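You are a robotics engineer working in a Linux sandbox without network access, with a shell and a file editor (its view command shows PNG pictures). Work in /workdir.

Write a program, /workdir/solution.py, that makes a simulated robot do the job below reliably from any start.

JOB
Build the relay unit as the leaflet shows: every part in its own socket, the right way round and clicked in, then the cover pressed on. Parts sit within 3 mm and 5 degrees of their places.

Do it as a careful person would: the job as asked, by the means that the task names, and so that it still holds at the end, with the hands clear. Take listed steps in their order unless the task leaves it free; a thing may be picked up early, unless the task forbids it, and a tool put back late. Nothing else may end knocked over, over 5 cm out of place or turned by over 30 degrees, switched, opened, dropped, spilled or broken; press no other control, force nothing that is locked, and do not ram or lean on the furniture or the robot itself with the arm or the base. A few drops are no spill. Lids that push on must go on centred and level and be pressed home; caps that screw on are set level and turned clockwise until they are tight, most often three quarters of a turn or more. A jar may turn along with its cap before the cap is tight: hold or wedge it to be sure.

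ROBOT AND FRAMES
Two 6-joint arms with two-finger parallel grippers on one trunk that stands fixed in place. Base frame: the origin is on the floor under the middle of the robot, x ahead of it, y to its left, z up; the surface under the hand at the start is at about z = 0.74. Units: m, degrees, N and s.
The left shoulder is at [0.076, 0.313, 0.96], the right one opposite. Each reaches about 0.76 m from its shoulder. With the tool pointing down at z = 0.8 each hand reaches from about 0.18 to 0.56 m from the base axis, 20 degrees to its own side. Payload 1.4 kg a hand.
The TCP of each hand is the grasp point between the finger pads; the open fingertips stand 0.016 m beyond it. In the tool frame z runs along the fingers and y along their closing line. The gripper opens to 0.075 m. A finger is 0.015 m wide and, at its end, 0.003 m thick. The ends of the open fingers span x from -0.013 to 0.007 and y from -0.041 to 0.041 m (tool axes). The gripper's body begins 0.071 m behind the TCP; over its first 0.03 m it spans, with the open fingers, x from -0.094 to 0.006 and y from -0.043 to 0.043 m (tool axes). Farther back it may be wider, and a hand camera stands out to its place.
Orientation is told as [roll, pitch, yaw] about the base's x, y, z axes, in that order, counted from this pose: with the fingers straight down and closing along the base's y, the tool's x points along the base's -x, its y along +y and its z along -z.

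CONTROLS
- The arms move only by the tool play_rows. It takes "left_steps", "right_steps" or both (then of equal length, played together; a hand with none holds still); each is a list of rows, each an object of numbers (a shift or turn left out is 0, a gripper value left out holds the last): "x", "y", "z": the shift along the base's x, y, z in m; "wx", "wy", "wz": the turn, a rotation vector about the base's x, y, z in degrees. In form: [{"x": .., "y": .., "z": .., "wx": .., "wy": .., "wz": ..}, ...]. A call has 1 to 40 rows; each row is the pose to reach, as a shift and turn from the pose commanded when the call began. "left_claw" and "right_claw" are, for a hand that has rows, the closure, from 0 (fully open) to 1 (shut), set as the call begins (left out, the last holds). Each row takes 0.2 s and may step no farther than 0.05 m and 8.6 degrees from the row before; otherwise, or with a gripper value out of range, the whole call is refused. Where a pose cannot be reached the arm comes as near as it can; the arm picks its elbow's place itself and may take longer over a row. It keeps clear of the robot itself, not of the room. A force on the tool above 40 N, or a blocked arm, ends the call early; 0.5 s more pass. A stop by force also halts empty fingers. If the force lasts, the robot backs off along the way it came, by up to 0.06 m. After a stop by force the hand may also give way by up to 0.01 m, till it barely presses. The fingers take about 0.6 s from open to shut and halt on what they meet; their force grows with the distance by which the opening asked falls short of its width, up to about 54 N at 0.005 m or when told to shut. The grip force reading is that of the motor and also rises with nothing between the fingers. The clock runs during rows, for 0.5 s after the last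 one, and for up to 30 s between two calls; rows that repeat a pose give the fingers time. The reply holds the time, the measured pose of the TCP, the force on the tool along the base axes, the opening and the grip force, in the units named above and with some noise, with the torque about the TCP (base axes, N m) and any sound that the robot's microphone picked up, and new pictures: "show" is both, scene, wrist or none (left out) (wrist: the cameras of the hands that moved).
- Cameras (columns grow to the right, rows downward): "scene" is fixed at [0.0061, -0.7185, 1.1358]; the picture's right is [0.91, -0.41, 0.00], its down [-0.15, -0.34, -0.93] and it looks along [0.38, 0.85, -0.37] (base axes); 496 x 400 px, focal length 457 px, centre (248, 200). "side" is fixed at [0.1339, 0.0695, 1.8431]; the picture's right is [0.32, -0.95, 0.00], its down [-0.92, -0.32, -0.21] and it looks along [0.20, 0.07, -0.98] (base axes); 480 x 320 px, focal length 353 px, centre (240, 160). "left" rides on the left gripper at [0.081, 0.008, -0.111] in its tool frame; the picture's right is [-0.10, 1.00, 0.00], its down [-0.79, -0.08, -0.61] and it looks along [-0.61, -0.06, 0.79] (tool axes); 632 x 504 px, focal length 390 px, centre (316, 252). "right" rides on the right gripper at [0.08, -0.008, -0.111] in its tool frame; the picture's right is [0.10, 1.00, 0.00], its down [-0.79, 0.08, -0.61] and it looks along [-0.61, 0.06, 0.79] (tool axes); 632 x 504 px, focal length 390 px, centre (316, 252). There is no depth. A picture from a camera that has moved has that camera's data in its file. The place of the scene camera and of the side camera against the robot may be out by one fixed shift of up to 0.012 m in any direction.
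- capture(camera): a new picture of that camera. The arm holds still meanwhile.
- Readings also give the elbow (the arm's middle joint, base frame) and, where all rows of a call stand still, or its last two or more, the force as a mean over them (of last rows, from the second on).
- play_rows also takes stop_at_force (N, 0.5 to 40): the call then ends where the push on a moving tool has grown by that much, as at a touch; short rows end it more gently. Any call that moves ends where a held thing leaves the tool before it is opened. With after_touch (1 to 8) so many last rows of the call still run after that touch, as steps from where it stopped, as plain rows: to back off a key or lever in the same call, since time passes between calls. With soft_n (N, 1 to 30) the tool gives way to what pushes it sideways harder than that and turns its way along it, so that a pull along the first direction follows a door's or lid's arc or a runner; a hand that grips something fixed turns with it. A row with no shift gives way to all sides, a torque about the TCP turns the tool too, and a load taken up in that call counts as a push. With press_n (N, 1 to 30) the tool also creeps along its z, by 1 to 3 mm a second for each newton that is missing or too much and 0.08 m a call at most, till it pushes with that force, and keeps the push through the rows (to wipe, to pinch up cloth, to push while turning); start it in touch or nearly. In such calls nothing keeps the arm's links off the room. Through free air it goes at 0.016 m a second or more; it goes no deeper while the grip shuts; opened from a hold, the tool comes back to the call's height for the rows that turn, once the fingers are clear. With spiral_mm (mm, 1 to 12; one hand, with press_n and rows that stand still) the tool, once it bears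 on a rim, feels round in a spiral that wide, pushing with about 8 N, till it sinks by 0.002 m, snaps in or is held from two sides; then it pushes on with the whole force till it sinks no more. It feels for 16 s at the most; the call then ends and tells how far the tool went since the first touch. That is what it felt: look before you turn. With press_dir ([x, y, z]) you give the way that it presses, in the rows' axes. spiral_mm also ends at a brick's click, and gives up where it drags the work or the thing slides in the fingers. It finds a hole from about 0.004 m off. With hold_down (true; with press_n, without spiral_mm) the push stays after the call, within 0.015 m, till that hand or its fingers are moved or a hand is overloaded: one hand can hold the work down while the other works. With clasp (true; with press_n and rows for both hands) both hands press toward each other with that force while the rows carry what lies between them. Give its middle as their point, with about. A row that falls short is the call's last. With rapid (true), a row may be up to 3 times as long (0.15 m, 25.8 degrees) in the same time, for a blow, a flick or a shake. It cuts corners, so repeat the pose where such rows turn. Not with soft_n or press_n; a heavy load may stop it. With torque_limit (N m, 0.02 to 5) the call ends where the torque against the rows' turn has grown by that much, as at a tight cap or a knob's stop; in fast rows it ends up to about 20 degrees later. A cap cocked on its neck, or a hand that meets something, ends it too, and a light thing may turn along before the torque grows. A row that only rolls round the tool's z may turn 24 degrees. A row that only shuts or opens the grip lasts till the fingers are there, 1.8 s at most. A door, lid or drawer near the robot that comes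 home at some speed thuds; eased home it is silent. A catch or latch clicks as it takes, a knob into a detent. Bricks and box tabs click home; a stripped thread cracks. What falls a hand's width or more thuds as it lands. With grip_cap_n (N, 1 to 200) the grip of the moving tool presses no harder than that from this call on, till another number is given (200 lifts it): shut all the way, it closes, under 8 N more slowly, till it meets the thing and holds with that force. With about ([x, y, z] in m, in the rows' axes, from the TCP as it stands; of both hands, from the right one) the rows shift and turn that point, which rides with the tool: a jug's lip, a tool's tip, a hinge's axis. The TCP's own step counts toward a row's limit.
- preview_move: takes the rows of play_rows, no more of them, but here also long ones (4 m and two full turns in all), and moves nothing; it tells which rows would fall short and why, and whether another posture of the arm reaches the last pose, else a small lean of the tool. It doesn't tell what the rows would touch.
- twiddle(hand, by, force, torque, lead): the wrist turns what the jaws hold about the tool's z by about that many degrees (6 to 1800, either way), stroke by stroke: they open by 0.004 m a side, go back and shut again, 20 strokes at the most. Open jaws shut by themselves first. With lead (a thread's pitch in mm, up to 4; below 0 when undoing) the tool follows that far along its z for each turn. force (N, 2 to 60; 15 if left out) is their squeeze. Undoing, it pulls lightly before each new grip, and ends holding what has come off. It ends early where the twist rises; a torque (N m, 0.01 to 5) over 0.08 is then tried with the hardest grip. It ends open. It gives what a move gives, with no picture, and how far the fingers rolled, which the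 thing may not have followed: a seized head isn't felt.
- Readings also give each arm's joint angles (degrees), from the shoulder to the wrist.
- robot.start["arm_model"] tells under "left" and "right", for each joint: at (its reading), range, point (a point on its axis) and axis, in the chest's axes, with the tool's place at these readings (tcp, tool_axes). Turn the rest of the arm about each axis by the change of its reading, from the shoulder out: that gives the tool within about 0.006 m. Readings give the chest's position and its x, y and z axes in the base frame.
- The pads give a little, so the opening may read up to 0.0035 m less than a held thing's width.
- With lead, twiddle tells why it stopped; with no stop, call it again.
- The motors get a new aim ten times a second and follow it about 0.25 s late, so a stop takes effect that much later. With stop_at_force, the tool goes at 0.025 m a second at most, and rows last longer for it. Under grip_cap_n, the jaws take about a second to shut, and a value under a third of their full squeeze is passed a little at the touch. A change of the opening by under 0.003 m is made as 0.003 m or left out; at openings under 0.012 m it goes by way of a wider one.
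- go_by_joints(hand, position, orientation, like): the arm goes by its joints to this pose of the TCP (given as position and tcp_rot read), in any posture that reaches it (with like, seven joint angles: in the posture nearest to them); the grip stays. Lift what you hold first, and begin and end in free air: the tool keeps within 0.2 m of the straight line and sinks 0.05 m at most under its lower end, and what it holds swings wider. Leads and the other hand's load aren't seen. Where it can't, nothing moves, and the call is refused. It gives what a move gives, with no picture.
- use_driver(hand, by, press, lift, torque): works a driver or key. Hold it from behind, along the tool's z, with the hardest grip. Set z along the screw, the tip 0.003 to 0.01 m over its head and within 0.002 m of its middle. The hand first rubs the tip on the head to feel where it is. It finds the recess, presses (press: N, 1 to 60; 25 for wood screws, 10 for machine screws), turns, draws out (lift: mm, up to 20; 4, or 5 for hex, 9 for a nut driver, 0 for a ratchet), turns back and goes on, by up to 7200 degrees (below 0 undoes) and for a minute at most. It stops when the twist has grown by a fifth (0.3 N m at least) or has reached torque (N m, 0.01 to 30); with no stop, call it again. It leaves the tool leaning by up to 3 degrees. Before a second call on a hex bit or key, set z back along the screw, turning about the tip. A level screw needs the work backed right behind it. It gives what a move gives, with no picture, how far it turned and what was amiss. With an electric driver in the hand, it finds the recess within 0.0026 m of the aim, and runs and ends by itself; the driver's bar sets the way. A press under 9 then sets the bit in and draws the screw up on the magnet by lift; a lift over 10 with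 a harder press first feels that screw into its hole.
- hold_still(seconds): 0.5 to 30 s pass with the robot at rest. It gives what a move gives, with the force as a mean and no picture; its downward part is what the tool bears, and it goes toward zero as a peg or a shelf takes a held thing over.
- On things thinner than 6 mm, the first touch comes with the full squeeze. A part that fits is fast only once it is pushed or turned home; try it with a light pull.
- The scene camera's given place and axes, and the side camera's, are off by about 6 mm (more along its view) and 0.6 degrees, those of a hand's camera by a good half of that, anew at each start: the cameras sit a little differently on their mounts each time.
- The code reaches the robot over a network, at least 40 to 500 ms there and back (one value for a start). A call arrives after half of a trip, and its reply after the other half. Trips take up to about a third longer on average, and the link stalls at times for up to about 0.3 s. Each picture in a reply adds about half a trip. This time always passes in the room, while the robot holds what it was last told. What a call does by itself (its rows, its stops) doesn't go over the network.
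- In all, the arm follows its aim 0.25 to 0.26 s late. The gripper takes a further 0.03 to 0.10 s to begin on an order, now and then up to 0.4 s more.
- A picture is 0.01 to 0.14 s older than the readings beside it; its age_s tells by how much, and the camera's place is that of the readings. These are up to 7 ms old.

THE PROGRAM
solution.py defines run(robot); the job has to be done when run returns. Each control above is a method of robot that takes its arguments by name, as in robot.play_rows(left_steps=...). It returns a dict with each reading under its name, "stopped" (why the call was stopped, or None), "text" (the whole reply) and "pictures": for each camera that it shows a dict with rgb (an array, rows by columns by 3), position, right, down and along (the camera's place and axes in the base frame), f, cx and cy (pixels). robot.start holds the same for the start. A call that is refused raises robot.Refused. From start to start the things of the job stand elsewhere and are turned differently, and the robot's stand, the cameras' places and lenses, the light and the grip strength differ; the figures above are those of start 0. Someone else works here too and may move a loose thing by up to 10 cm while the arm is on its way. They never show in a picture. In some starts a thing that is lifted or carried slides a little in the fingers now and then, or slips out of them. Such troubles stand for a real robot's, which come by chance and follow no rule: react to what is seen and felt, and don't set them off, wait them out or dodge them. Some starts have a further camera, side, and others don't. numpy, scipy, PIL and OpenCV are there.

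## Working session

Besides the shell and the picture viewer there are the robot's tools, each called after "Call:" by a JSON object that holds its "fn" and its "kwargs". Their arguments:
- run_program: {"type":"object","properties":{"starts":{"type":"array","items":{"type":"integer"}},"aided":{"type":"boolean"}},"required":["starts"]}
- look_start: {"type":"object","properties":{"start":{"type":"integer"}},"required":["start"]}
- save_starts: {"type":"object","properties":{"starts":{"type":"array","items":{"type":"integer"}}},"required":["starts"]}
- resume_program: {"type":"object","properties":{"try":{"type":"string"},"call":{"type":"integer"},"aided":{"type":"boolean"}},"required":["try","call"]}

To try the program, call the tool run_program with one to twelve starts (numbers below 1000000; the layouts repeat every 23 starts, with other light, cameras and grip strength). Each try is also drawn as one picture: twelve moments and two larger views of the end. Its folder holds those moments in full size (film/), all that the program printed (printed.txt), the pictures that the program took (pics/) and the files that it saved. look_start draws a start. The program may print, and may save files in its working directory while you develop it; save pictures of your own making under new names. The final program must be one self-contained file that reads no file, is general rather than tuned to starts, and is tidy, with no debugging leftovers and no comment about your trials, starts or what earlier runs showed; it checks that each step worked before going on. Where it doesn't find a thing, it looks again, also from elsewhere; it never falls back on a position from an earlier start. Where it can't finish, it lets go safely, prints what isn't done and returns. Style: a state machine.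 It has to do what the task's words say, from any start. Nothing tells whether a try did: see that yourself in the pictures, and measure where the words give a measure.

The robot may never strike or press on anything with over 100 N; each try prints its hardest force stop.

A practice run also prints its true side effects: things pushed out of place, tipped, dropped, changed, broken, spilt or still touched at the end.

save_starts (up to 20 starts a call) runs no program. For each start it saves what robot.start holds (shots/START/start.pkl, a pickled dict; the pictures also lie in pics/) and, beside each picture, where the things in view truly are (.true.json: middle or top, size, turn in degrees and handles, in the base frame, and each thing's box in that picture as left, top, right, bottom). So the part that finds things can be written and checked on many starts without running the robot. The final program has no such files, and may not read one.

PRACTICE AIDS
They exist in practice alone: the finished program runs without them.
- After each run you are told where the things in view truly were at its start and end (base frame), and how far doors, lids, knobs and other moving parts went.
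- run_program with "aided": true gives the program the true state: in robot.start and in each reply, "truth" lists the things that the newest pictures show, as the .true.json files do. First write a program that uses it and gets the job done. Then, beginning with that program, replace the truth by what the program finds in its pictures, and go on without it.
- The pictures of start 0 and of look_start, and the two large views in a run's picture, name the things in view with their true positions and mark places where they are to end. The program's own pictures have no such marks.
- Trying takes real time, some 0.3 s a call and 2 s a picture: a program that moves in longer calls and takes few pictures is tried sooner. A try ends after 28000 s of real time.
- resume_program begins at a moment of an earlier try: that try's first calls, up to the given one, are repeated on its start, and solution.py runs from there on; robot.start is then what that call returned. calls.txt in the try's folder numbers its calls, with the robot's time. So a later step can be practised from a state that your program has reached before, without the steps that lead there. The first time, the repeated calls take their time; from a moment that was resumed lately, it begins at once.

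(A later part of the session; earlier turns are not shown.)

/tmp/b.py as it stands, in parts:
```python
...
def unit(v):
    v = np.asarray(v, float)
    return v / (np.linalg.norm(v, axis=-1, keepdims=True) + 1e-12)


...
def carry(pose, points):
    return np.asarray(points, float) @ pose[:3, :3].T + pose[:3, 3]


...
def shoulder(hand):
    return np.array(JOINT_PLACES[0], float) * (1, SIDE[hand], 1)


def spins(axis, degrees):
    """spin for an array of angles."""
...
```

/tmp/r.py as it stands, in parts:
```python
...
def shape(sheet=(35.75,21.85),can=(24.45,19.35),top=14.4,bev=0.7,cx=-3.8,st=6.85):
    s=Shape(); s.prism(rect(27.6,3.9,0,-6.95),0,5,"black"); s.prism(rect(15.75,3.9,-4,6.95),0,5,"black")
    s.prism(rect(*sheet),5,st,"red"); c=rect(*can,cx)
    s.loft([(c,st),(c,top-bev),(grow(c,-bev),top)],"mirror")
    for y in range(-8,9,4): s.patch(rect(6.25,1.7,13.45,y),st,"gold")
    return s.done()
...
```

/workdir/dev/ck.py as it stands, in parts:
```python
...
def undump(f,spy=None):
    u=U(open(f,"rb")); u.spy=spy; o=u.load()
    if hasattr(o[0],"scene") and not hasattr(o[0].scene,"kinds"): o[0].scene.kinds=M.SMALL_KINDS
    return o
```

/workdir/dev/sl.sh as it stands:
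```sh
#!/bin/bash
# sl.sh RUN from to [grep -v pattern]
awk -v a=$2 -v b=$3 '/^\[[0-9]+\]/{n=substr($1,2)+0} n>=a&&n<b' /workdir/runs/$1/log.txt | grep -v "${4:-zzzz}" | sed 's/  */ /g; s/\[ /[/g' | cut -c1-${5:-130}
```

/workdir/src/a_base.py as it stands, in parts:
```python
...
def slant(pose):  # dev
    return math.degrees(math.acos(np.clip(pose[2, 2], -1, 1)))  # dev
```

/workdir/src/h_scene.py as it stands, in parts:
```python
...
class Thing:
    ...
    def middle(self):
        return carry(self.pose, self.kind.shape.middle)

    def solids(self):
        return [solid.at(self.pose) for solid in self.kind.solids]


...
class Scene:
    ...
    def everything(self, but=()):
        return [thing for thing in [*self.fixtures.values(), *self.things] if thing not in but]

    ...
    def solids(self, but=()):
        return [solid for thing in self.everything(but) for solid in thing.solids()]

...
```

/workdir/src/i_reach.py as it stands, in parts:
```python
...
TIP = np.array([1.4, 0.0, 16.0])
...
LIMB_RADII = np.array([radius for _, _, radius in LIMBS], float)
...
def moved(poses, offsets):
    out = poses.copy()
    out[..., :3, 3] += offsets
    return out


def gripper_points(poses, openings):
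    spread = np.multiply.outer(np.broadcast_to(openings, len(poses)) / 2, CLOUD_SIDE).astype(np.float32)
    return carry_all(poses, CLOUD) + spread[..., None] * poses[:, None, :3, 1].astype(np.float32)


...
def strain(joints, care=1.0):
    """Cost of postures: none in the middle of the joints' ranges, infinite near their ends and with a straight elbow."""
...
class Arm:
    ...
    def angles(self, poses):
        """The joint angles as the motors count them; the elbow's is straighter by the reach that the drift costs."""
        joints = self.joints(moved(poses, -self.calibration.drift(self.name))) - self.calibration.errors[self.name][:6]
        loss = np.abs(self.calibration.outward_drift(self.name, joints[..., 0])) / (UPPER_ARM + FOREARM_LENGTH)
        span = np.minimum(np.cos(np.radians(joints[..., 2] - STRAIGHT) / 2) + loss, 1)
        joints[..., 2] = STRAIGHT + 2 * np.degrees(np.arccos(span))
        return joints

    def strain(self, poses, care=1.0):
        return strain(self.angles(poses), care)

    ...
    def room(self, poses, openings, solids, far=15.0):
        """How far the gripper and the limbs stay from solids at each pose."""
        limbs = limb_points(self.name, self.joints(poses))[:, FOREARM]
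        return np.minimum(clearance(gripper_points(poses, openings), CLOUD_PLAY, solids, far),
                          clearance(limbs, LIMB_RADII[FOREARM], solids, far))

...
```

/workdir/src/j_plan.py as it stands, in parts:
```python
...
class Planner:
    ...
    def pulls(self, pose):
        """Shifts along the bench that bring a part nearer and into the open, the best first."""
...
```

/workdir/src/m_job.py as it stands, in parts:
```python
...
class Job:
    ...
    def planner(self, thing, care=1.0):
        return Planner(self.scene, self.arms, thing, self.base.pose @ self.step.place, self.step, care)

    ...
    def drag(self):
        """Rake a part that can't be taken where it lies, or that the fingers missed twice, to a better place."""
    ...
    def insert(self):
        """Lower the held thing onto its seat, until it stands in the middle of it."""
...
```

View /workdir/view/a.png

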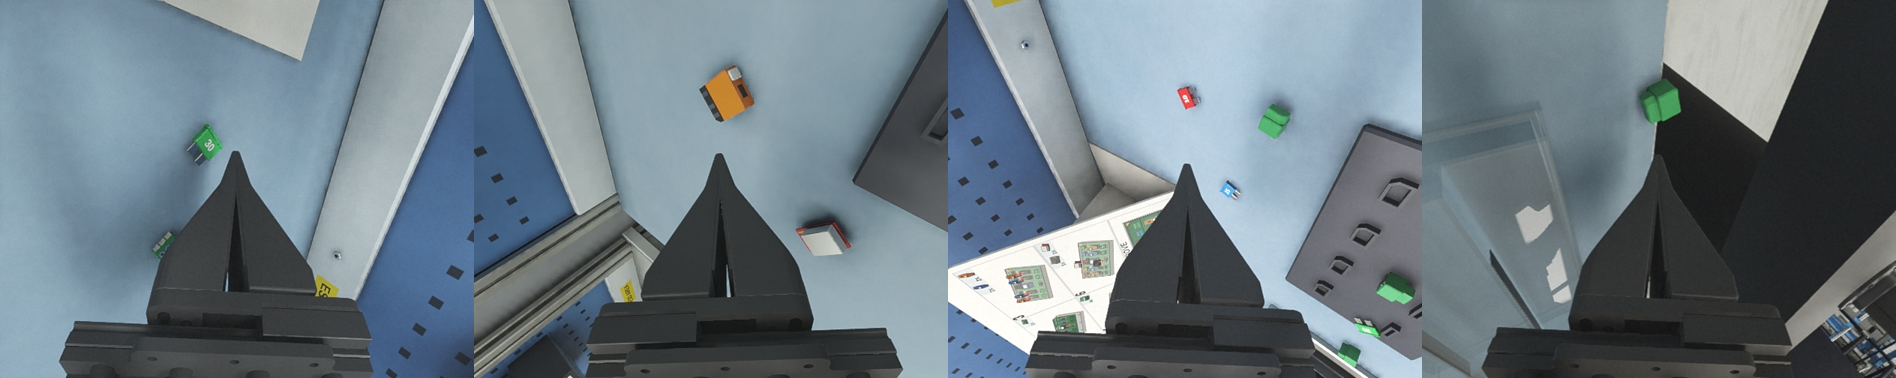

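```bash
cd /workdir; ls runs/056_start283/ck runs/056_start262/ck runs/056_start257/ck | grep -E "drag|:" | tr '\n' ' '; cat > /tmp/d.py <<'EOF'
import sys; sys.path.insert(0,'/workdir/dev'); import ck
from m_job import *
import i_reach,time
np.set_printoptions(precision=1,suppress=True,linewidth=170)
def load(f):
    job,name,n=ck.undump(f)
    for st in job.steps: st.__dict__.setdefault('set_downs',0)
    return job
def test(job,xy=None):
    t=job.thing
    if xy: t.pose=moved(t.pose,np.r_[np.array(xy)-t.middle[:2],0])
    for r in (44,1):
        i_reach.LIMB_RADII[7]=r
        p=job.planner(t); d=p.drag(t.pose)
        print(t.kind.name,t.middle,'ball',r,'pulls',len(p.pulls(t.pose)), d and (d[0].name,round(180-slant(d[1])),d[2],d[0].angles(d[1]),carry(d[1],TIP)-t.middle))
    i_reach.LIMB_RADII[7]=44
if __name__=='__main__':
    import glob
    f=sorted(glob.glob('runs/056_start283/ck/*_drag.pkl'),key=lambda f:int(f.split('/')[-1].split('_')[0]))[0]
    test(load(f)); test(load(f),(762,452))
    test(load('runs/056_start262/ck/454_drag.pkl')); test(load('runs/056_start262/ck/454_drag.pkl'),(756,-334))
EOF
python /tmp/d.py
```

```text
runs/056_start257/ck: 1003_drag.pkl 435_drag.pkl 461_drag.pkl 495_drag.pkl 527_drag.pkl 550_drag.pkl 582_drag.pkl 618_drag.pkl 648_drag.pkl 680_drag.pkl 712_drag.pkl runs/056_start262/ck: 1313_drag.pkl 1341_drag.pkl 1362_drag.pkl 307_drag.pkl 337_drag.pkl 454_drag.pkl 487_drag.pkl 502_drag.pkl 538_drag.pkl 560_drag.pkl 760_drag.pkl 791_drag.pkl runs/056_start283/ck: 1079_drag.pkl 1102_drag.pkl 1130_drag.pkl 1384_drag.pkl 1418_drag.pkl 1444_drag.pkl 241_drag.pkl 275_drag.pkl 698_drag.pkl 726_drag.pkl 752_drag.pkl 775_drag.pkl 793_drag.pkl 919_drag.pkl 955_drag.pkl 981_drag.pkl orange relay [751.8 391.8 746.4] ball 44 pulls 98 ('left', 46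, array([ -28.5, -106.3,    0. ]), array([  7.9,  81.2,  23.7,  21.1,  13.3, -82.4]), array([0. , 0. , 9.1]))
orange relay [751.8 391.8 746.4] ball 1 pulls 98 ('left', 46, array([ -28.5, -106.3,    0. ]), array([  7.9,  81.2,  23.7,  21.1,  13.3, -82.4]), array([0. , 0. , 9.1]))
orange relay [762.  452.  746.4] ball 44 pulls 113 None
orange relay [762.  452.  746.4] ball 1 pulls 113 None
red fuse [ 750.1 -309.4  742.4] ball 44 pulls 110 ('right', 52, array([ -28.5, -106.3,    0. ]), array([-3. , 79.1, 29. ,  4.1, -6. , 93.5]), array([0. , 0. , 3.8]))
red fuse [ 750.1 -309.4  742.4] ball 1 pulls 110 ('right', 52, array([ -28.5, -106.3,    0. ]), array([-3. , 79.1, 29. ,  4.1, -6. , 93.5]), array([0. , 0. , 3.8]))
red fuse [ 756.  -334.   742.4] ball 44 pulls 114 None
red fuse [ 756.  -334.   742.4] ball 1 pulls 114 None
```

```bash
cd /workdir; cat > /tmp/d2.py <<'EOF'
import sys; sys.path.insert(0,'/tmp'); from d import *
def why(job,xy):
    t=job.thing; t.pose=moved(t.pose,np.r_[np.array(xy)-t.middle[:2],0]); self=job.planner(t); pose=t.pose
    print([(x.kind.name,x.middle) for x in job.scene.everything([t]) if np.linalg.norm(x.middle-t.middle)<230])
    points, middle = carry(pose, self.kind.skin), carry(pose, self.kind.shape.middle)
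    top,low=points[:,2].max(),points[:,2].min()
    grid = np.array(list(itertools.product(range(-40, 41, 10), [*range(-24, 40, 8), *range(40, 60, 2)], range(-110, 111, 10))))
    print('pulls',[(round(c,1),*p[:2].round()) for c,p in self.pulls(pose)[:30:3]])
    for arm in self.arms.values():
        x, y, _ = middle - shoulder(arm.name)
        turns = spins(2, math.degrees(math.atan2(y, x)) + grid[:, 0]) @ spins(1, 180 - grid[:, 1]) @ spins(2, grid[:, 2])
        turns = moved(turns, -np.c_[(turns[:, :3, :3] @ TIP)[:, :2], gripper_points(turns, 0)[:, CLOUD[:, 2] > 12, 2].min(1)])
        for back,h in ((0,top),(0,low+2),(15,low+3)):
            poses = moved(turns, np.r_[middle[:2]+back*unit((x,y)), h])
            good = np.nonzero(np.isfinite(arm.strain(poses, 0.3)))[0]
            if not len(good): continue
            r1=arm.room(poses[good], 0, FURNITURE, 8.0); r2=arm.room(poses[good], 0, self.solids[len(FURNITURE):], 12.0)
            print(arm.name,back,h,'reach',len(good),'furn',(r1>1.5).sum(),'things',((r1>1.5)&(r2>1.5)).sum(),'tilts',np.unique(grid[good[r1>1.5],1]))
f=sorted(__import__('glob').glob('runs/056_start283/ck/*_drag.pkl'),key=lambda f:int(f.split('/')[-1].split('_')[0]))[0]
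why(load(f),(762,452)); why(load('runs/056_start262/ck/454_drag.pkl'),(756,-334))
EOF
python /tmp/d2.py | sed 's/np.float64//g; s/array//g' | cut -c1-420; grep -n "^FURNITURE\|^BENCH\|^TRUNK" -A2 src/*.py | cut -c1-200; dev/sl.sh 056_start257 430 745 'stroke|thing|lifted|choose|inspect|pick|review|tray' 130 | head -50
```

```text
[('left tray', ([597.8, 364.4, 745.8]))]
pulls [((7.2), (-95.0), (55.0)), ((9.0), (-60.0), (60.0)), ((9.5), (-60.0), (0.0)), ((10.1), (-58.0), (-16.0)), ((10.4), (-42.0), (74.0)), ((10.9), (-30.0), (52.0)), ((11.0), (-35.0), (-20.0)), ((11.5), (-23.0), (-6.0)), ((11.6), (-28.0), (-28.0)), ((11.7), (-21.0), (-12.0))]
left 0 752.9923025909923 reach 146 furn 91 things 46 tilts [48 50 52 54 56 58]
left 0 741.8923025909532 reach 133 furn 0 things 0 tilts []
left 15 742.8923025909532 reach 20 furn 0 things 0 tilts []
[('right tray', ([ 554.7, -260.8,  746. ])), ('terminal block', ([ 547.2, -251.1,  755.2])), ('terminal block', ([ 676. , -345.3,  746.8])), ('blue fuse', ([ 704.5, -241.1,  742.4]))]
pulls [((5.7), (-95.0), (-55.0)), ((6.8), (-74.0), (-43.0)), ((7.6), (-52.0), (-30.0)), ((7.8), (-82.0), (22.0)), ((8.3), (-35.0), (-20.0)), ((8.6), (-52.0), (30.0)), ((8.6), (-28.0), (-28.0)), ((9.1), (-23.0), (-6.0)), ((9.1), (-22.0), (-82.0)), ((9.2), (-42.0), (42.0))]
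right 0 744.7934604171753 reach 59 furn 0 things 0 tilts []
right 0 741.9934604171546 reach 58 furn 0 things 0 tilts []
src/h_scene.py:6:BENCH = [box(3000, 3000, TABLE - 200, TABLE)]
src/h_scene.py:7:TRUNK = [box(360, 890, 835, 920, 4), box(90, 90, 895, 1000, 60, 300), box(90, 90, 895, 1000, 60, -300)]
src/h_scene.py:8:FURNITURE = BENCH + TRUNK
src/h_scene.py-9-
src/h_scene.py-10-
[431] 725s choose green fuse
[431] 725s inspect green fuse
 first 158.15 0.91 [-0. 1. -0.] [764.5 -233.5 742.2]
 review 420.19 0.91 [0. 1. -0.]
[435] 734s pick green fuse
[435] 735s drag green fuse
 drag right tilt 54.00 [-52. -30. 0.] [0. 0. 5.7] [0.2 83.4 30.9 15.6 34.3 -89.1]
 thing green fuse 0.86 [-0.3 -1.2 -1.9 0.4 0.5 0.1]
 stroke [0.4 -0.1 0. ] [0.3 -0.1 0. ] 744.61 [0.2 0.1 3.2]
 stroke [-2.1 -0.8 0. ] [-1.4 -0.7 0. ] 744.79 [4.1 0.2 3.1]
 stroke [-0.5 0.7 0. ] [-1.8 -0.1 0. ] 744.39 [3.8 0. 2.6]
 stroke [0.5 0.2 0. ] [-1.4 0. 0. ] 740.77 [4.7 0.4 1.4]
 stroke [-0.2 -2.6 0. ] [-1.5 -2. 0. ] 740.98 [4.4 -0.1 1.3]
 stroke [0. -3.2 0. ] [-1.5 -4.6 0. ] 741.18 [4.5 1.3 1.7]
 stroke [2. -1.8 0. ] [0.2 -6. 0. ] 740.93 [-2.3 0.7 4. ]
 stroke [-0.3 -2.1 0. ] [-0.1 -7.7 0. ] 741.91 [4.7 1.1 0.9]
 dragged [0.6 0. -0.2] [-51. -26.8 -4.6]
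 lifted [-1.7 0.1 -7.2]
[451] 750s choose green fuse
[451] 751s inspect green fuse
[453] 764s choose green fuse
[453] 764s inspect green fuse
 first 49.39 0.84 [-0.4 0.9 -0. ] [749.2 -242.1 746.4]
 review 6.34 0.82 [0. -0. -1.]
 review 16.58 0.80 [0. -0. -1.]
 review 17.73 0.82 [0. 0. -1.]
[461] 786s pick green fuse
[461] 788s drag green fuse
 drag right tilt 44.00 [-106.3 28.5 0. ] [0. 0. 12.3] [1.3 78.7 32.9 18.9 1.7 59. ]
 thing green fuse 0.77 [-0.9 1.6 1. 1.5 0.8 -0.7]
 stroke [13.3 0.7 0. ] [10.7 0.6 0. ] 740.88 [-3.9 -0.2 2.3]
 stroke [4.9 2.2 0. ] [14.6 2.3 0. ] 740.50 [-4.7 -0.6 3.9]
 stroke [-2.7 4.1 0. ] [12.4 5.6 0. ] 741.18 [2.2 -0.8 2.8]
 stroke [-6.3 4.3 0. ] [7.3 9.1 0. ] 741.79 [5.8 -1. 0.5]
 stroke [-2.5 1.8 0. ] [5.3 10.5 0. ] 742.07 [6.5 -1.8 -0.2]
 stroke [-0.6 0.1 0. ] [4.8 10.6 0. ] 742.17 [4.6 -0.8 0.7]
 stroke [1.5 -0.8 0. ] [6. 10. 0.] 742.31 [4.7 -0.1 0.2]
 stroke [0.3 -0. 0. ] [6.3 10. 0. ] 742.36 [4.1 -0.7 0.5]
 stroke [-0.6 0.1 0. ] [5.8 10. 0. ] 742.51 [3.5 -0.5 0.8]
 stroke [0.3 -0.3 0. ] [6. 9.8 0. ] 742.80 [9. -1. -0.7]
 stroke [-0.1 -0. 0. ] [5.9 9.8 0. ] 742.87 [5. -1.4 0.5]
 stroke [1.4 -0.3 0. ] [7. 9.5 0. ] 742.35 [2. -2. 2.2]
 stroke [-0.7 0.2 0. ] [6.5 9.6 0. ] 743.07 [3.5 -0.6 1.4]
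 stroke [-0.1 -0.3 0. ] [6.4 9.4 0. ] 742.83 [3.2 -0.1 0.7]
 dragged [-1.7 -0.1 1.3] [-105.1 28.1 -18.3]
 lifted [-2.1 0.3 -8.1]
[483] 803s choose green fuse
[483] 803s inspect green fuse
[485] 805s choose green fuse
[485] 805s search green fuse
```

```bash
cd /workdir; cat solution.py; wc -l src/*.py; cat src/j_plan.py
```

```text
import sys; sys.path.insert(0,'/workdir/dev')
import devrun
def run(robot): devrun.run(robot,limit=1100,until=lambda job,name: len(job.steps)<=3)
   116 src/a_base.py
   151 src/b_shape.py
   245 src/c_models.py
   278 src/d_fit.py
   174 src/e_arm.py
   135 src/f_bench.py
   180 src/g_parts.py
   378 src/h_scene.py
   229 src/i_reach.py
   395 src/j_plan.py
   196 src/k_rig.py
   182 src/l_hand.py
   520 src/m_job.py
  3179 total
from i_reach import *

# ----------------------------------------------------------------------------- choosing grasps

LEAST_OPENING = 12.5


class Grasps:
    """Ways to hold a thing: the tool's pose in its frame, the number of the grip, its width, touch and cost."""

    def __init__(self, kind, pose, grip):
        self.kind, self.pose, self.grip = kind, pose, grip
        self.width, self.touch, self.cost = np.zeros(len(grip)), np.zeros((len(grip), 3)), np.zeros(len(grip))
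        for number, (axis, solid) in enumerate(kind.grips):
            own, size = grip == number, solid.high - solid.low
            counts = np.where(np.arange(3) == axis, 1, np.clip(np.round(size), 3, 40)).astype(int)
            face = solid.low + size * (np.argwhere(np.ones(counts)) + 0.5) / counts
            x, _, z = np.moveaxis(carry_all(inverses(pose[own]), face), -1, 0)
            pad = np.clip(np.min([15.8 - z, 7.5 - x, (x + 17.3 - 0.89 * z) * 0.76, z + 12], 0) / 1.5, 0, 1) + 1e-9
            area = pad.mean(1) * size.prod() / size[axis]
            self.width[own], self.touch[own] = size[axis], pad @ face / pad.sum(1, keepdims=True)
            self.cost[own] = (35 if kind.small else 150) / area

    def __getitem__(self, index):
        some = copy.copy(self)
        for name in ("pose", "grip", "width", "touch", "cost"):
            setattr(some, name, getattr(self, name)[index])
        return some

    def opened(self, by):
        return np.clip(self.width + by, LEAST_OPENING, OPEN)


@functools.lru_cache(maxsize=None)
def grasps_of(kind):
    poses, grips = [], []
    for number, (axis, solid) in enumerate(kind.grips):
        size, first, second = solid.high - solid.low, (axis + 1) % 3, (axis + 2) % 3
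        counts = np.where(np.arange(3) == axis, 1, np.clip(np.round(size / 3.2), 2, 8) + 1).astype(int)
        tips = np.array(list(itertools.product(*(np.linspace(low, high, count) if count > 1 else [(low + high) / 2]
                                                 for low, high, count in zip(solid.low, solid.high, counts)))))
        for angle, flip in itertools.product(range(0, 360, 15), (0, 180)):
            rot = (spin(axis, angle) @ frame(np.eye(3)[:, [second, axis, first]]) @ spin(2, flip))[:3, :3]
            poses += [frame(rot, tip - rot @ TIP) for tip in tips]
            grips += [number] * len(tips)
    grasps = Grasps(kind, np.array(poses), np.array(grips))
    grasps = grasps[grasps.cost < 1.8]
    skin = np.concatenate([solid.skin(3 if kind.small else 8) for solid in kind.solids])
    room = [gripper_distance(carry_all(inverses(some.pose), skin), some.width + 2.2).min(1)
            for some in (grasps[i:i + 200] for i in range(0, len(grasps.cost), 200))]
    return grasps[np.concatenate(room) > 1.0]


def way_out(poses):
    """The direction in which the tool leaves a thing on the bench: between upward and backward."""
    return unit(UP - poses[..., :3, 2])


def pair_room(giver, takers, least):
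    """How far two grippers stay from each other while one takes a thing over, if that is more than least."""
    local = inverse(giver.pose) @ takers.pose
    room = np.where(local[:, 2, 2] < 0.65, 8.0, 0.0)
    for theirs, own, gap in ((0, 9, 0), (0, 0, 0), (8, 0, 0), (0, 9, 12), (8, 0, -12), (0, 9, 30), (8, 0, -30)):
        left = np.nonzero(room >= least)[0]
        poses = shift(z=max(-gap, 0)) @ local[left] @ shift(z=-max(gap, 0))
        widths = takers[left].opened(own) if own else takers.width[left]
        width = giver.opened(theirs) if theirs else giver.width
        gaps = gripper_distance(gripper_points(poses, widths), width) - CLOUD_PLAY
        if gap == 0:
            gaps = np.minimum(gaps, gripper_distance(gripper_points(inverses(poses), width), widths) - CLOUD_PLAY)
        room[left] = np.minimum(room[left], gaps.min(1, initial=8.0))
    return room


class Plan:
    """An arm's grasp of a thing, the state that follows, the pose to bring the thing to, and the other arm's grasp."""

    def __init__(self, cost=np.inf, arm=None, grasp=None, state=None, pose=None, taker=None):
        self.cost, self.arm, self.grasp, self.state, self.pose, self.taker = cost, arm, grasp, state, pose, taker


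class Planner:
    """Finds the cheapest way to get one thing into its seat.

    It shuns the step's failures, and each time the thing was laid down makes the next dearer, the more so if it is
    done in the same way; with less care it takes narrower margins.
    """

    HAND_OVER, SET_DOWN, DETOUR = 1.5, 2.5, 9.0
    MEETING_TURNS = np.array([spin(2, yaw) @ spin(0, roll) @ spin(1, pitch) for yaw in range(-45, 46, 15)
                              for roll in range(-45, 46, 15) for pitch in range(0, 360, 15)])

    def __init__(self, scene, arms, thing, seat, step, care):
        self.scene, self.arms, self.kind, self.seat = scene, arms, thing.kind, seat
        self.failures, self.care = step.failures, care
        self.set_down_toll, self.detour_toll = 3 * (step.set_downs + step.detours), 2 * step.set_downs + 6 * step.detours
        self.solids = FURNITURE + scene.solids([thing])
        self.grasps = grasps_of(self.kind)
        self.known = {}

    def remember(self, key, make):
            self.known[key] = make()

    def shunned(self, arm, poses):
        return sum(3 * np.exp(-(np.linalg.norm(poses[:, :3, 3] - pose[:3, 3], axis=1) / 60) ** 2
                              - np.square(poses[:, :3, :3] - pose[:3, :3]).sum((1, 2)) / 0.3)
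                   for name, pose in self.failures if name == arm.name)

    def posture(self, arm, poses, backs, care):
        """Cost of the arm's posture and of its camera's view, at poses and on the way there."""
        eye = unit(poses[:, :3, :3] @ (inverse(arm.mount)[:3, 3] - TIP))
        costs = np.maximum(arm.strain(poses, care), arm.strain(moved(poses, backs), care) / 2)
        costs += 14 * np.maximum(0.65 - eye[:, 2], 0) ** 2 + self.shunned(arm, poses)
        return np.where(poses[:, 2, 2] < -0.5, costs + 2.5 * (1 + poses[:, 2, 2]), np.inf)

    def pick_costs(self, arm, pose, grasps, lying=None):
        """Cost of taking the thing from a pose, or of setting it down there, by each grasp, and how far to open.

        If it is lying otherwise, the closing fingers have to turn it into that pose.
        """
        poses, spans = pose @ grasps.pose, grasps.width
        if lying is not None:
            spans = 2 * np.abs(carry_all(inverses(poses) @ lying, self.kind.skin)[..., 1]).max(1)
        costs, openings = self.posture(arm, poses, 30 * way_out(poses), self.care) + grasps.cost, np.zeros(len(poses))
        solids = self.solids + [solid.at(pose if lying is None else lying) for solid in self.kind.solids]
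        good = np.nonzero(np.isfinite(costs))[0]
        costs[good] += tight(arm.room(moved(poses[good], 2.2 * UP), grasps.width[good], self.solids, 6.0), 1.2) / 2
        good = np.nonzero(np.isfinite(costs))[0]
        extra = np.full(len(good), np.inf)
        for by in (14, 9, 6):
            some = np.nonzero(extra > (4 / by) ** 2)[0]
            places, opened = poses[good[some]], np.clip(spans[good[some]] + by, LEAST_OPENING, OPEN)
            rooms = [arm.room(moved(places, 2.2 * UP + gap * way_out(places)), opened, solids, 6.0) for gap in (0, 14)]
            cost = tight(np.minimum(*rooms), 1.2) / 2 + (4 / by) ** 2
            better = cost < extra[some]
            extra[some[better]], openings[good[some[better]]] = cost[better], opened[better]
        costs[good] += extra
        return costs, openings

    def place_costs(self, arm, grasps, care):
        """Cost of putting the thing into its seat by each grasp, and the seat's twin that has this cost."""
        table = []
        for twin in self.kind.twins:
            poses = self.seat @ twin @ grasps.pose
            lever = np.linalg.norm(grasps.touch[:, :2], axis=1) / (0.4 * self.kind.radius)
            costs = self.posture(arm, poses, (self.kind.depth + 22) * UP, care) + grasps.cost + lever ** 2
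            costs += np.maximum(arm.softness(poses) - 4.2, 0) ** 2
            for openings, lift in ((grasps.width, 0), (grasps.opened(6), 0), (grasps.opened(6), 14)):
                good = np.nonzero(np.isfinite(costs))[0]
                room = arm.room(moved(poses[good], lift * UP), openings[good], self.solids, 8.0)
                costs[good] += tight(room, 1.2, care) / 2
            table.append(costs)
        return np.min(table, 0), np.argmin(table, 0)

    def meeting(self, arm, giver, taker):
        """Cost and pose of the thing at which the other arm can take it over."""
        other = self.arms[OTHER[arm.name]]
        across = unit(SIDE[arm.name] * (taker.pose[:3, 2] - giver.pose[:3, 2]))
        square = unit(np.cross(across, giver.pose[:3, 0] + 0.3 * giver.pose[:3, 1]))
        turns = self.MEETING_TURNS @ frame([square, across, np.cross(square, across)]) @ shift(*-self.kind.shape.middle)
        poses = np.concatenate([shift(x, y, TABLE + z) @ turns for x, y, z in (
            (330, 0, 80), (330, 0, 130), (330, 0, 190), (400, 0, 130), (340, 70, 130), (340, -70, 130))])
        costs = (poses[:, 2, 3] - TABLE) / 400
        for hand, grasp, back in ((arm, giver, 0), (other, taker, 0), (arm, giver, 50), (other, taker, 60)):
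            good = np.nonzero(np.isfinite(costs))[0]
            costs[good] += hand.strain(poses[good] @ grasp.pose @ shift(z=-back)) / 2
        good = np.argsort(costs)[:min(250, np.isfinite(costs).sum())]
        if len(good) == 0:
            return np.inf, None
        own, theirs = poses[good] @ giver.pose, poses[good] @ taker.pose
        room = np.min([arm.room(own, giver.opened(8), self.solids, 40), other.room(theirs, taker.opened(9), self.solids, 40),
                       clearance(carry_all(poses[good], self.kind.skin), 0.0, self.solids, 40),
                       limb_room(arm, own, other, theirs)], 0)
        costs = costs[good] + tight(room, 14) / 2
        return costs.min(), poses[good[costs.argmin()]]

    def takers(self, arm):
        """Grasps by which an arm can insert the thing, and their costs; those that leave little margin cost more."""
        def make():
            costs = self.place_costs(arm, self.grasps, max(self.care, 0.3))[0]
            chosen = varied(self.grasps, costs, 300, 3.0)
            marginal = [np.isinf(self.place_costs(arm, self.grasps[chosen], care)[0]) for care in (0.6, 1.0)]
            return self.grasps[chosen], costs[chosen] + 3 * sum(marginal)

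        return self.remember(arm.name, make)

    def hand_over(self, arm, grasp):
        """The cheapest hand-overs from a grasp, as (cost without the meeting, taker) pairs; the cameras' rays should cross."""
        def make():
            other = self.arms[OTHER[arm.name]]
            takers, costs = self.takers(other)
            own, theirs = (unit((poses @ inverse(hand.mount))[..., :3, 3] - self.kind.shape.middle)
                           for hand, poses in ((arm, grasp.pose), (other, takers.pose)))
            room = pair_room(grasp, takers, 1.3 * self.care)
            costs = costs + self.HAND_OVER + 1.5 * tight(room, 1.3, self.care) + 2 * (theirs @ own) ** 4
            return [(costs[k], takers[k]) for k in varied(takers, costs, 5, 1e3)]

        return self.remember((arm.name, np.round(grasp.pose, 2).tobytes()), make)

    def onward(self, starts, best):
        """The cheapest plan that inserts or hands over, for (arm, grasps, costs so far) triples, if it beats best."""
        pairs = []
        for arm, grasps, costs in starts:
            ends, twins = self.place_costs(arm, grasps, self.care)
            i = np.argmin(costs + ends)
            if costs[i] + ends[i] < best.cost:
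                best = Plan(costs[i] + ends[i], arm, grasps[i], "insert", self.seat @ self.kind.twins[twins[i]])
        for arm, grasps, costs in starts:
            least = self.takers(self.arms[OTHER[arm.name]])[1].min(initial=np.inf) + self.HAND_OVER
            for i in varied(grasps, costs, 120, 3.0):
                if costs[i] + least < min([best.cost] + [pair.cost + 1 for pair in pairs]):
                    pairs += [Plan(costs[i] + cost, arm, grasps[i], "hand over", None, taker)
                              for cost, taker in self.hand_over(arm, grasps[i])]
        for plan in sorted(pairs, key=lambda pair: pair.cost)[:60]:
            if plan.cost + 0.3 < best.cost:
                key = (plan.arm.name, np.round(np.r_[plan.grasp.pose[:3, :3], plan.taker.pose[:3, :3]] * 9).astype(int).tobytes())
                cost, _ = self.remember(key, lambda: self.meeting(plan.arm, plan.grasp, plan.taker))
                plan.cost += cost
                best = min(best, plan, key=lambda one: one.cost)
        return best

    def picks(self, pose, lying=None):
        """For each arm that can take the thing from a pose: the arm, its grasps and their costs."""
        def make():
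            some = self.grasps[(pose @ self.grasps.pose)[:, 2, 2] < -0.5]
            tips = gripper_points(pose @ some.pose, some.width)[:, CLOUD[:, 2] > 12, 2].min(1)
            rise = np.maximum(carry(pose, self.kind.skin)[:, 2].min() - tips, 0)
            upward = pose[2, :3] - (some.pose[:, :3, 1] @ pose[2, :3])[:, None] * some.pose[:, :3, 1]
            some = Grasps(self.kind, moved(some.pose, rise[:, None] * upward), some.grip)
            return some[some.cost < 5]

        grasps, starts = self.remember(np.round(pose[2, :3] + 2, 4).tobytes(), make), []
        for arm in self.arms.values():
            costs = self.pick_costs(arm, pose, grasps, lying)[0]
            good = np.isfinite(costs)
            if good.any():
                starts.append((arm, grasps[good], costs[good]))
        return starts

    def least_cost(self):
        return min(self.takers(arm)[1].min(initial=np.inf) for arm in self.arms.values())

    def detour_cost(self):
        """What it costs to put a part aside and begin anew with it."""
        return self.least_cost() + self.DETOUR + self.detour_toll if self.kind.small else np.inf

    def rough_pick(self, pose):
        """The cheapest pick that only serves to move the thing; the fingers may turn it, into the plan's pose."""
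        best, level = Plan(), levelled(self.kind, pose, range(6))
        for degrees in (0, 10, -10, 20, -20, 30, -30):
            square = turned(self.kind, level, spin(2, degrees)[:3, :3])
            for arm, grasps, costs in self.picks(square, pose):
                axes = np.array([axis for axis, _ in self.kind.grips])[grasps.grip]
                slope = np.degrees(np.arcsin(np.abs(pose[2, axes])))
                costs = costs + (degrees / 12) ** 2 + (slope / 12) ** 2 + self.detour_cost()
                best = min(best, Plan(costs.min(), arm, grasps[costs.argmin()], "move", square), key=lambda plan: plan.cost)
        return best

    def righting(self, pose):
        """The cheapest grip that sets a part upright that leans in its seat, as (cost, arm, grasp, opening)."""
        self.solids = [solid for solid in self.solids if solid.distance(carry(self.seat, self.kind.shape.middle)[None])[0] > 0]
        left = np.degrees(self.grasps.pose[:, :3, 1] @ turn_of((inverse(self.seat) @ pose)[:3, :3]))
        options = []
        for arm in self.arms.values():
            costs, openings = self.pick_costs(arm, self.seat, self.grasps, pose)
            costs += self.place_costs(arm, self.grasps, self.care)[0] + (left / 3) ** 2
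            options.append((costs.min(), arm, self.grasps[costs.argmin()], openings[costs.argmin()]))
        return min(options, key=lambda option: option[0])

    def ways_to_go(self, places, obstacles):
        """Cost of dragging a part on from some places, round the obstacles, until it lies within easy reach."""
        x, y = np.mgrid[200:880:10, -650:651:10]
        lines = np.stack([x, y, 0 * x], -1).reshape(-1, 1, 3) + (places[0, 2] + np.array([[0], [15], [30]])) * UP
        room = clearance(lines, 0.7 * self.kind.radius, obstacles, 16.0).reshape(x.shape)
        reach = np.hypot(x - shoulder("left")[0], np.abs(y) - shoulder("left")[1])
        costs = (np.maximum(reach - 470, 0) + np.maximum(310 - x, 0) + 16 - room) / 8
        tolls, steps = 3 * (room < 0) + np.maximum(reach - 620, 0) / 200, np.hypot(*np.mgrid[-1:2, -1:2]) / 3
        for _ in range(50):
            costs = np.minimum(costs, ndimage.grey_erosion(costs, structure=-steps) + tolls)
        return ndimage.map_coordinates(costs, ((places[:, :2] - (x.min(), y.min())) / 10).T, order=1, mode="nearest")

    def pulls(self, pose):
        """Shifts along the bench that bring a part nearer and into the open, the best first."""
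        points, middle = carry(pose, self.kind.skin), carry(pose, self.kind.shape.middle)
        pulls = np.array([spin(2, angle)[:3, 0] * mm for angle in range(0, 360, 15) for mm in (24, 40, 60, 85, 110)])
        swept = points + UP * (1.5 + max(0, TABLE - points[:, 2].min()))
        obstacles, shares = self.solids[len(FURNITURE):], np.linspace(0.1, 1, 10)
        free = np.min([clearance(swept + share * pulls[:, None], 0.0, obstacles, 5.0) for share in shares], 0) > 0
        tall = [solid for solid in obstacles if solid.high[2] > middle[2]]
        room = np.min([clearance(swept + pulls[:, None], 0.0, tall, 16.0),
                       [self.scene.on_mat(point) - 10 for point in middle + pulls]], 0)
        costs = self.ways_to_go(middle + pulls, tall) + (16 - room) / 16 + np.linalg.norm(pulls, axis=1) / 150
        return sorted(zip(costs[free], pulls[free]), key=lambda pair: pair[0])

    def drag(self, pose):
        """The cheapest way to rake a part elsewhere with the shut fingers, as (arm, tool's pose, pull), or None.

        The fingertips go down behind the part, or else on its far edge, or else on its top.
        """
        points, middle = carry(pose, self.kind.skin), carry(pose, self.kind.shape.middle)
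        own, line = [solid.at(pose) for solid in self.kind.solids], middle + np.arange(25, 0, -0.25)[:, None] * UP
        top, low = line[np.argmax(clearance(line[:, None], 0.0, own, 1.0) < 0.5), 2], points[:, 2].min()
        grid = np.array(list(itertools.product(range(-40, 41, 10), [*range(-24, 40, 8), *range(40, 60, 2)], range(-110, 111, 10))))
        best, pulls = (np.inf, None), self.pulls(pose)[:30]
        for arm in self.arms.values():
            x, y, _ = middle - shoulder(arm.name)
            turns = spins(2, math.degrees(math.atan2(y, x)) + grid[:, 0]) @ spins(1, 180 - grid[:, 1]) @ spins(2, grid[:, 2])
            turns = moved(turns, -np.c_[(turns[:, :3, :3] @ TIP)[:, :2], gripper_points(turns, 0)[:, CLOUD[:, 2] > 12, 2].min(1)])
            poses = moved(turns, np.r_[middle[:2], top])
            good = np.nonzero(np.isfinite(arm.strain(poses, 0.3)))[0]
            good = good[arm.room(poses[good], 0, self.solids, 8.0) > 1.5]
            turns, slants = turns[good[::len(good) // 400 + 1]], np.abs(grid[good[::len(good) // 400 + 1], 1])
            for base, pull in pulls:
                extent = ((middle - points) @ unit(pull)).max()
                for extra, back, height in ((0, extent + 7, low + 3), (0.5, extent + 2, max(top - 3, low + 3)), (1.5, 0, top)):
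                    if base + extra > best[0]:
                        break
                    poses = moved(turns, np.r_[(middle - back * unit(pull))[:2], height])
                    stations = [poses, moved(poses, pull / 2), moved(poses, pull), moved(poses, 12 * UP)]
                    costs = np.max([arm.strain(places, 0.3) for places in stations], 0) / 3 + slants / 60
                    costs += base + extra + self.shunned(arm, poses)
                    good = np.nonzero(costs < best[0])[0]
                    costs[good] += tight(np.min([arm.room(places[good], 0, self.solids, 8.0) for places in stations], 0), 1.5) / 2
                    good, room = np.nonzero(costs < best[0])[0], 12.0
                    for share in np.linspace(0, 1, math.ceil(np.linalg.norm(pull) / 12) + 1)[1:]:
                        places = moved(poses[good], share * pull + (low + 2 - height) * UP)
                        room = np.minimum(room, arm.room(places, 0, self.solids[len(FURNITURE):], 12.0))
                    costs = costs[good] + tight(room, 5, 0.3) / 2
                    if costs.min(initial=np.inf) < best[0]:
                        best = (costs.min(), (arm, poses[good[costs.argmin()]], pull))
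        return best[1]

    def free_spots(self):
        """Places on the mat, within easy reach of both arms or of one, that have room round them."""
        points = np.array([(x, y, TABLE + 4) for x in range(280, 461, 15) for y in range(-330, 331, 15)
                           if self.scene.on_mat((x, y)) > 25 + self.kind.radius / 2], float)
        room = clearance(points[:, None], self.kind.radius, self.solids[len(FURNITURE):], 45.0)
        spots = []
        for x, y in ((310, 0), (350, 130), (350, -130)):
            costs = tight(room, 6) + (45 - room) / 25 + (np.hypot(points[:, 0] - x, points[:, 1] - y) / 110) ** 2
            if np.isfinite(costs).any() and all(np.linalg.norm(points[costs.argmin()] - spot) > 50 for spot in spots):
                spots.append(points[costs.argmin()])
        return spots

    def aside(self, arm, turn):
        """The tool's pose for laying a part on a free spot, straight down and, where there is room, rolled by a turn."""
        poses = []
        for spot in sorted(self.free_spots(), key=lambda spot: abs(np.linalg.norm(spot - shoulder(arm.name)) - 440)):
            x, y, _ = spot - shoulder(arm.name)
            poses += [shift(*spot) @ spin(2, math.degrees(math.atan2(y, x)) + roll) @ spin(1, 180) @ shift(*-TIP)
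                      for roll in (turn, 0, -45, 45)]
        return poses[np.argmax(arm.room(np.array(poses), arm.opening + 20, self.solids[len(FURNITURE):], 6.0))]

    def resting_places(self):
        """Poses to set the thing down in: the board askew on the housing's rim, anything else on the mat."""
        if self.kind is BOARD:
            return [self.seat @ shift(z=8.1) @ spin(2, side * yaw) for yaw in (45, 70, 90, 110, 135) for side in (-1, 1)]
        poses = []
        for spot, stand, yaw in itertools.product(self.free_spots(), self.kind.stands, range(0, 360, 30)):
            pose = spin(2, yaw) @ RESTING[stand] @ shift(*-self.kind.shape.middle)
            poses.append(shift(spot[0], spot[1], TABLE - carry(pose, self.kind.shape.points)[:, 2].min()) @ pose)
        return poses

    def set_downs(self, starts, best):
        """The cheapest plan that sets the thing down to be taken anew, if it beats best."""
        options = []
        for pose in self.resting_places():
            for arm, grasps, costs in starts:
                chosen = varied(grasps, np.where((pose @ grasps.pose)[:, 2, 2] < -0.5, costs, np.inf), 25)
                if len(chosen):
                    totals = costs[chosen] + self.pick_costs(arm, pose, grasps[chosen])[0] / 2 + self.SET_DOWN
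                    options.append(Plan(totals.min() + self.set_down_toll, arm, grasps[chosen[totals.argmin()]], "set down", pose))
        least = self.least_cost() + 0.5
        for plan in sorted(options, key=lambda option: option.cost)[:60]:
            if plan.cost + least < best.cost:
                rest = self.onward(self.picks(plan.pose), Plan(best.cost - plan.cost))
                if rest.arm:
                    plan.cost += rest.cost
                    best = plan
        return best

    def plan(self, starts):
        best = self.set_downs(starts, self.onward(starts, Plan()))
        if best.state == "hand over":
            best.pose = self.meeting(best.arm, best.grasp, best.taker)[1]
        return best


def varied(grasps, costs, count, cell=6.0):
    """Numbers of the cheapest grasps, the best first, of which no two have the same turn and nearly the same place."""
    order = np.argsort(costs)[:np.isfinite(costs).sum()]
    keys = np.c_[np.round(grasps.pose[order, :3, 1:3].reshape(-1, 6) * 9), np.round(grasps.touch[order] / cell)]
    return order[np.sort(np.unique(keys, axis=0, return_index=True)[1])[:count]]
```

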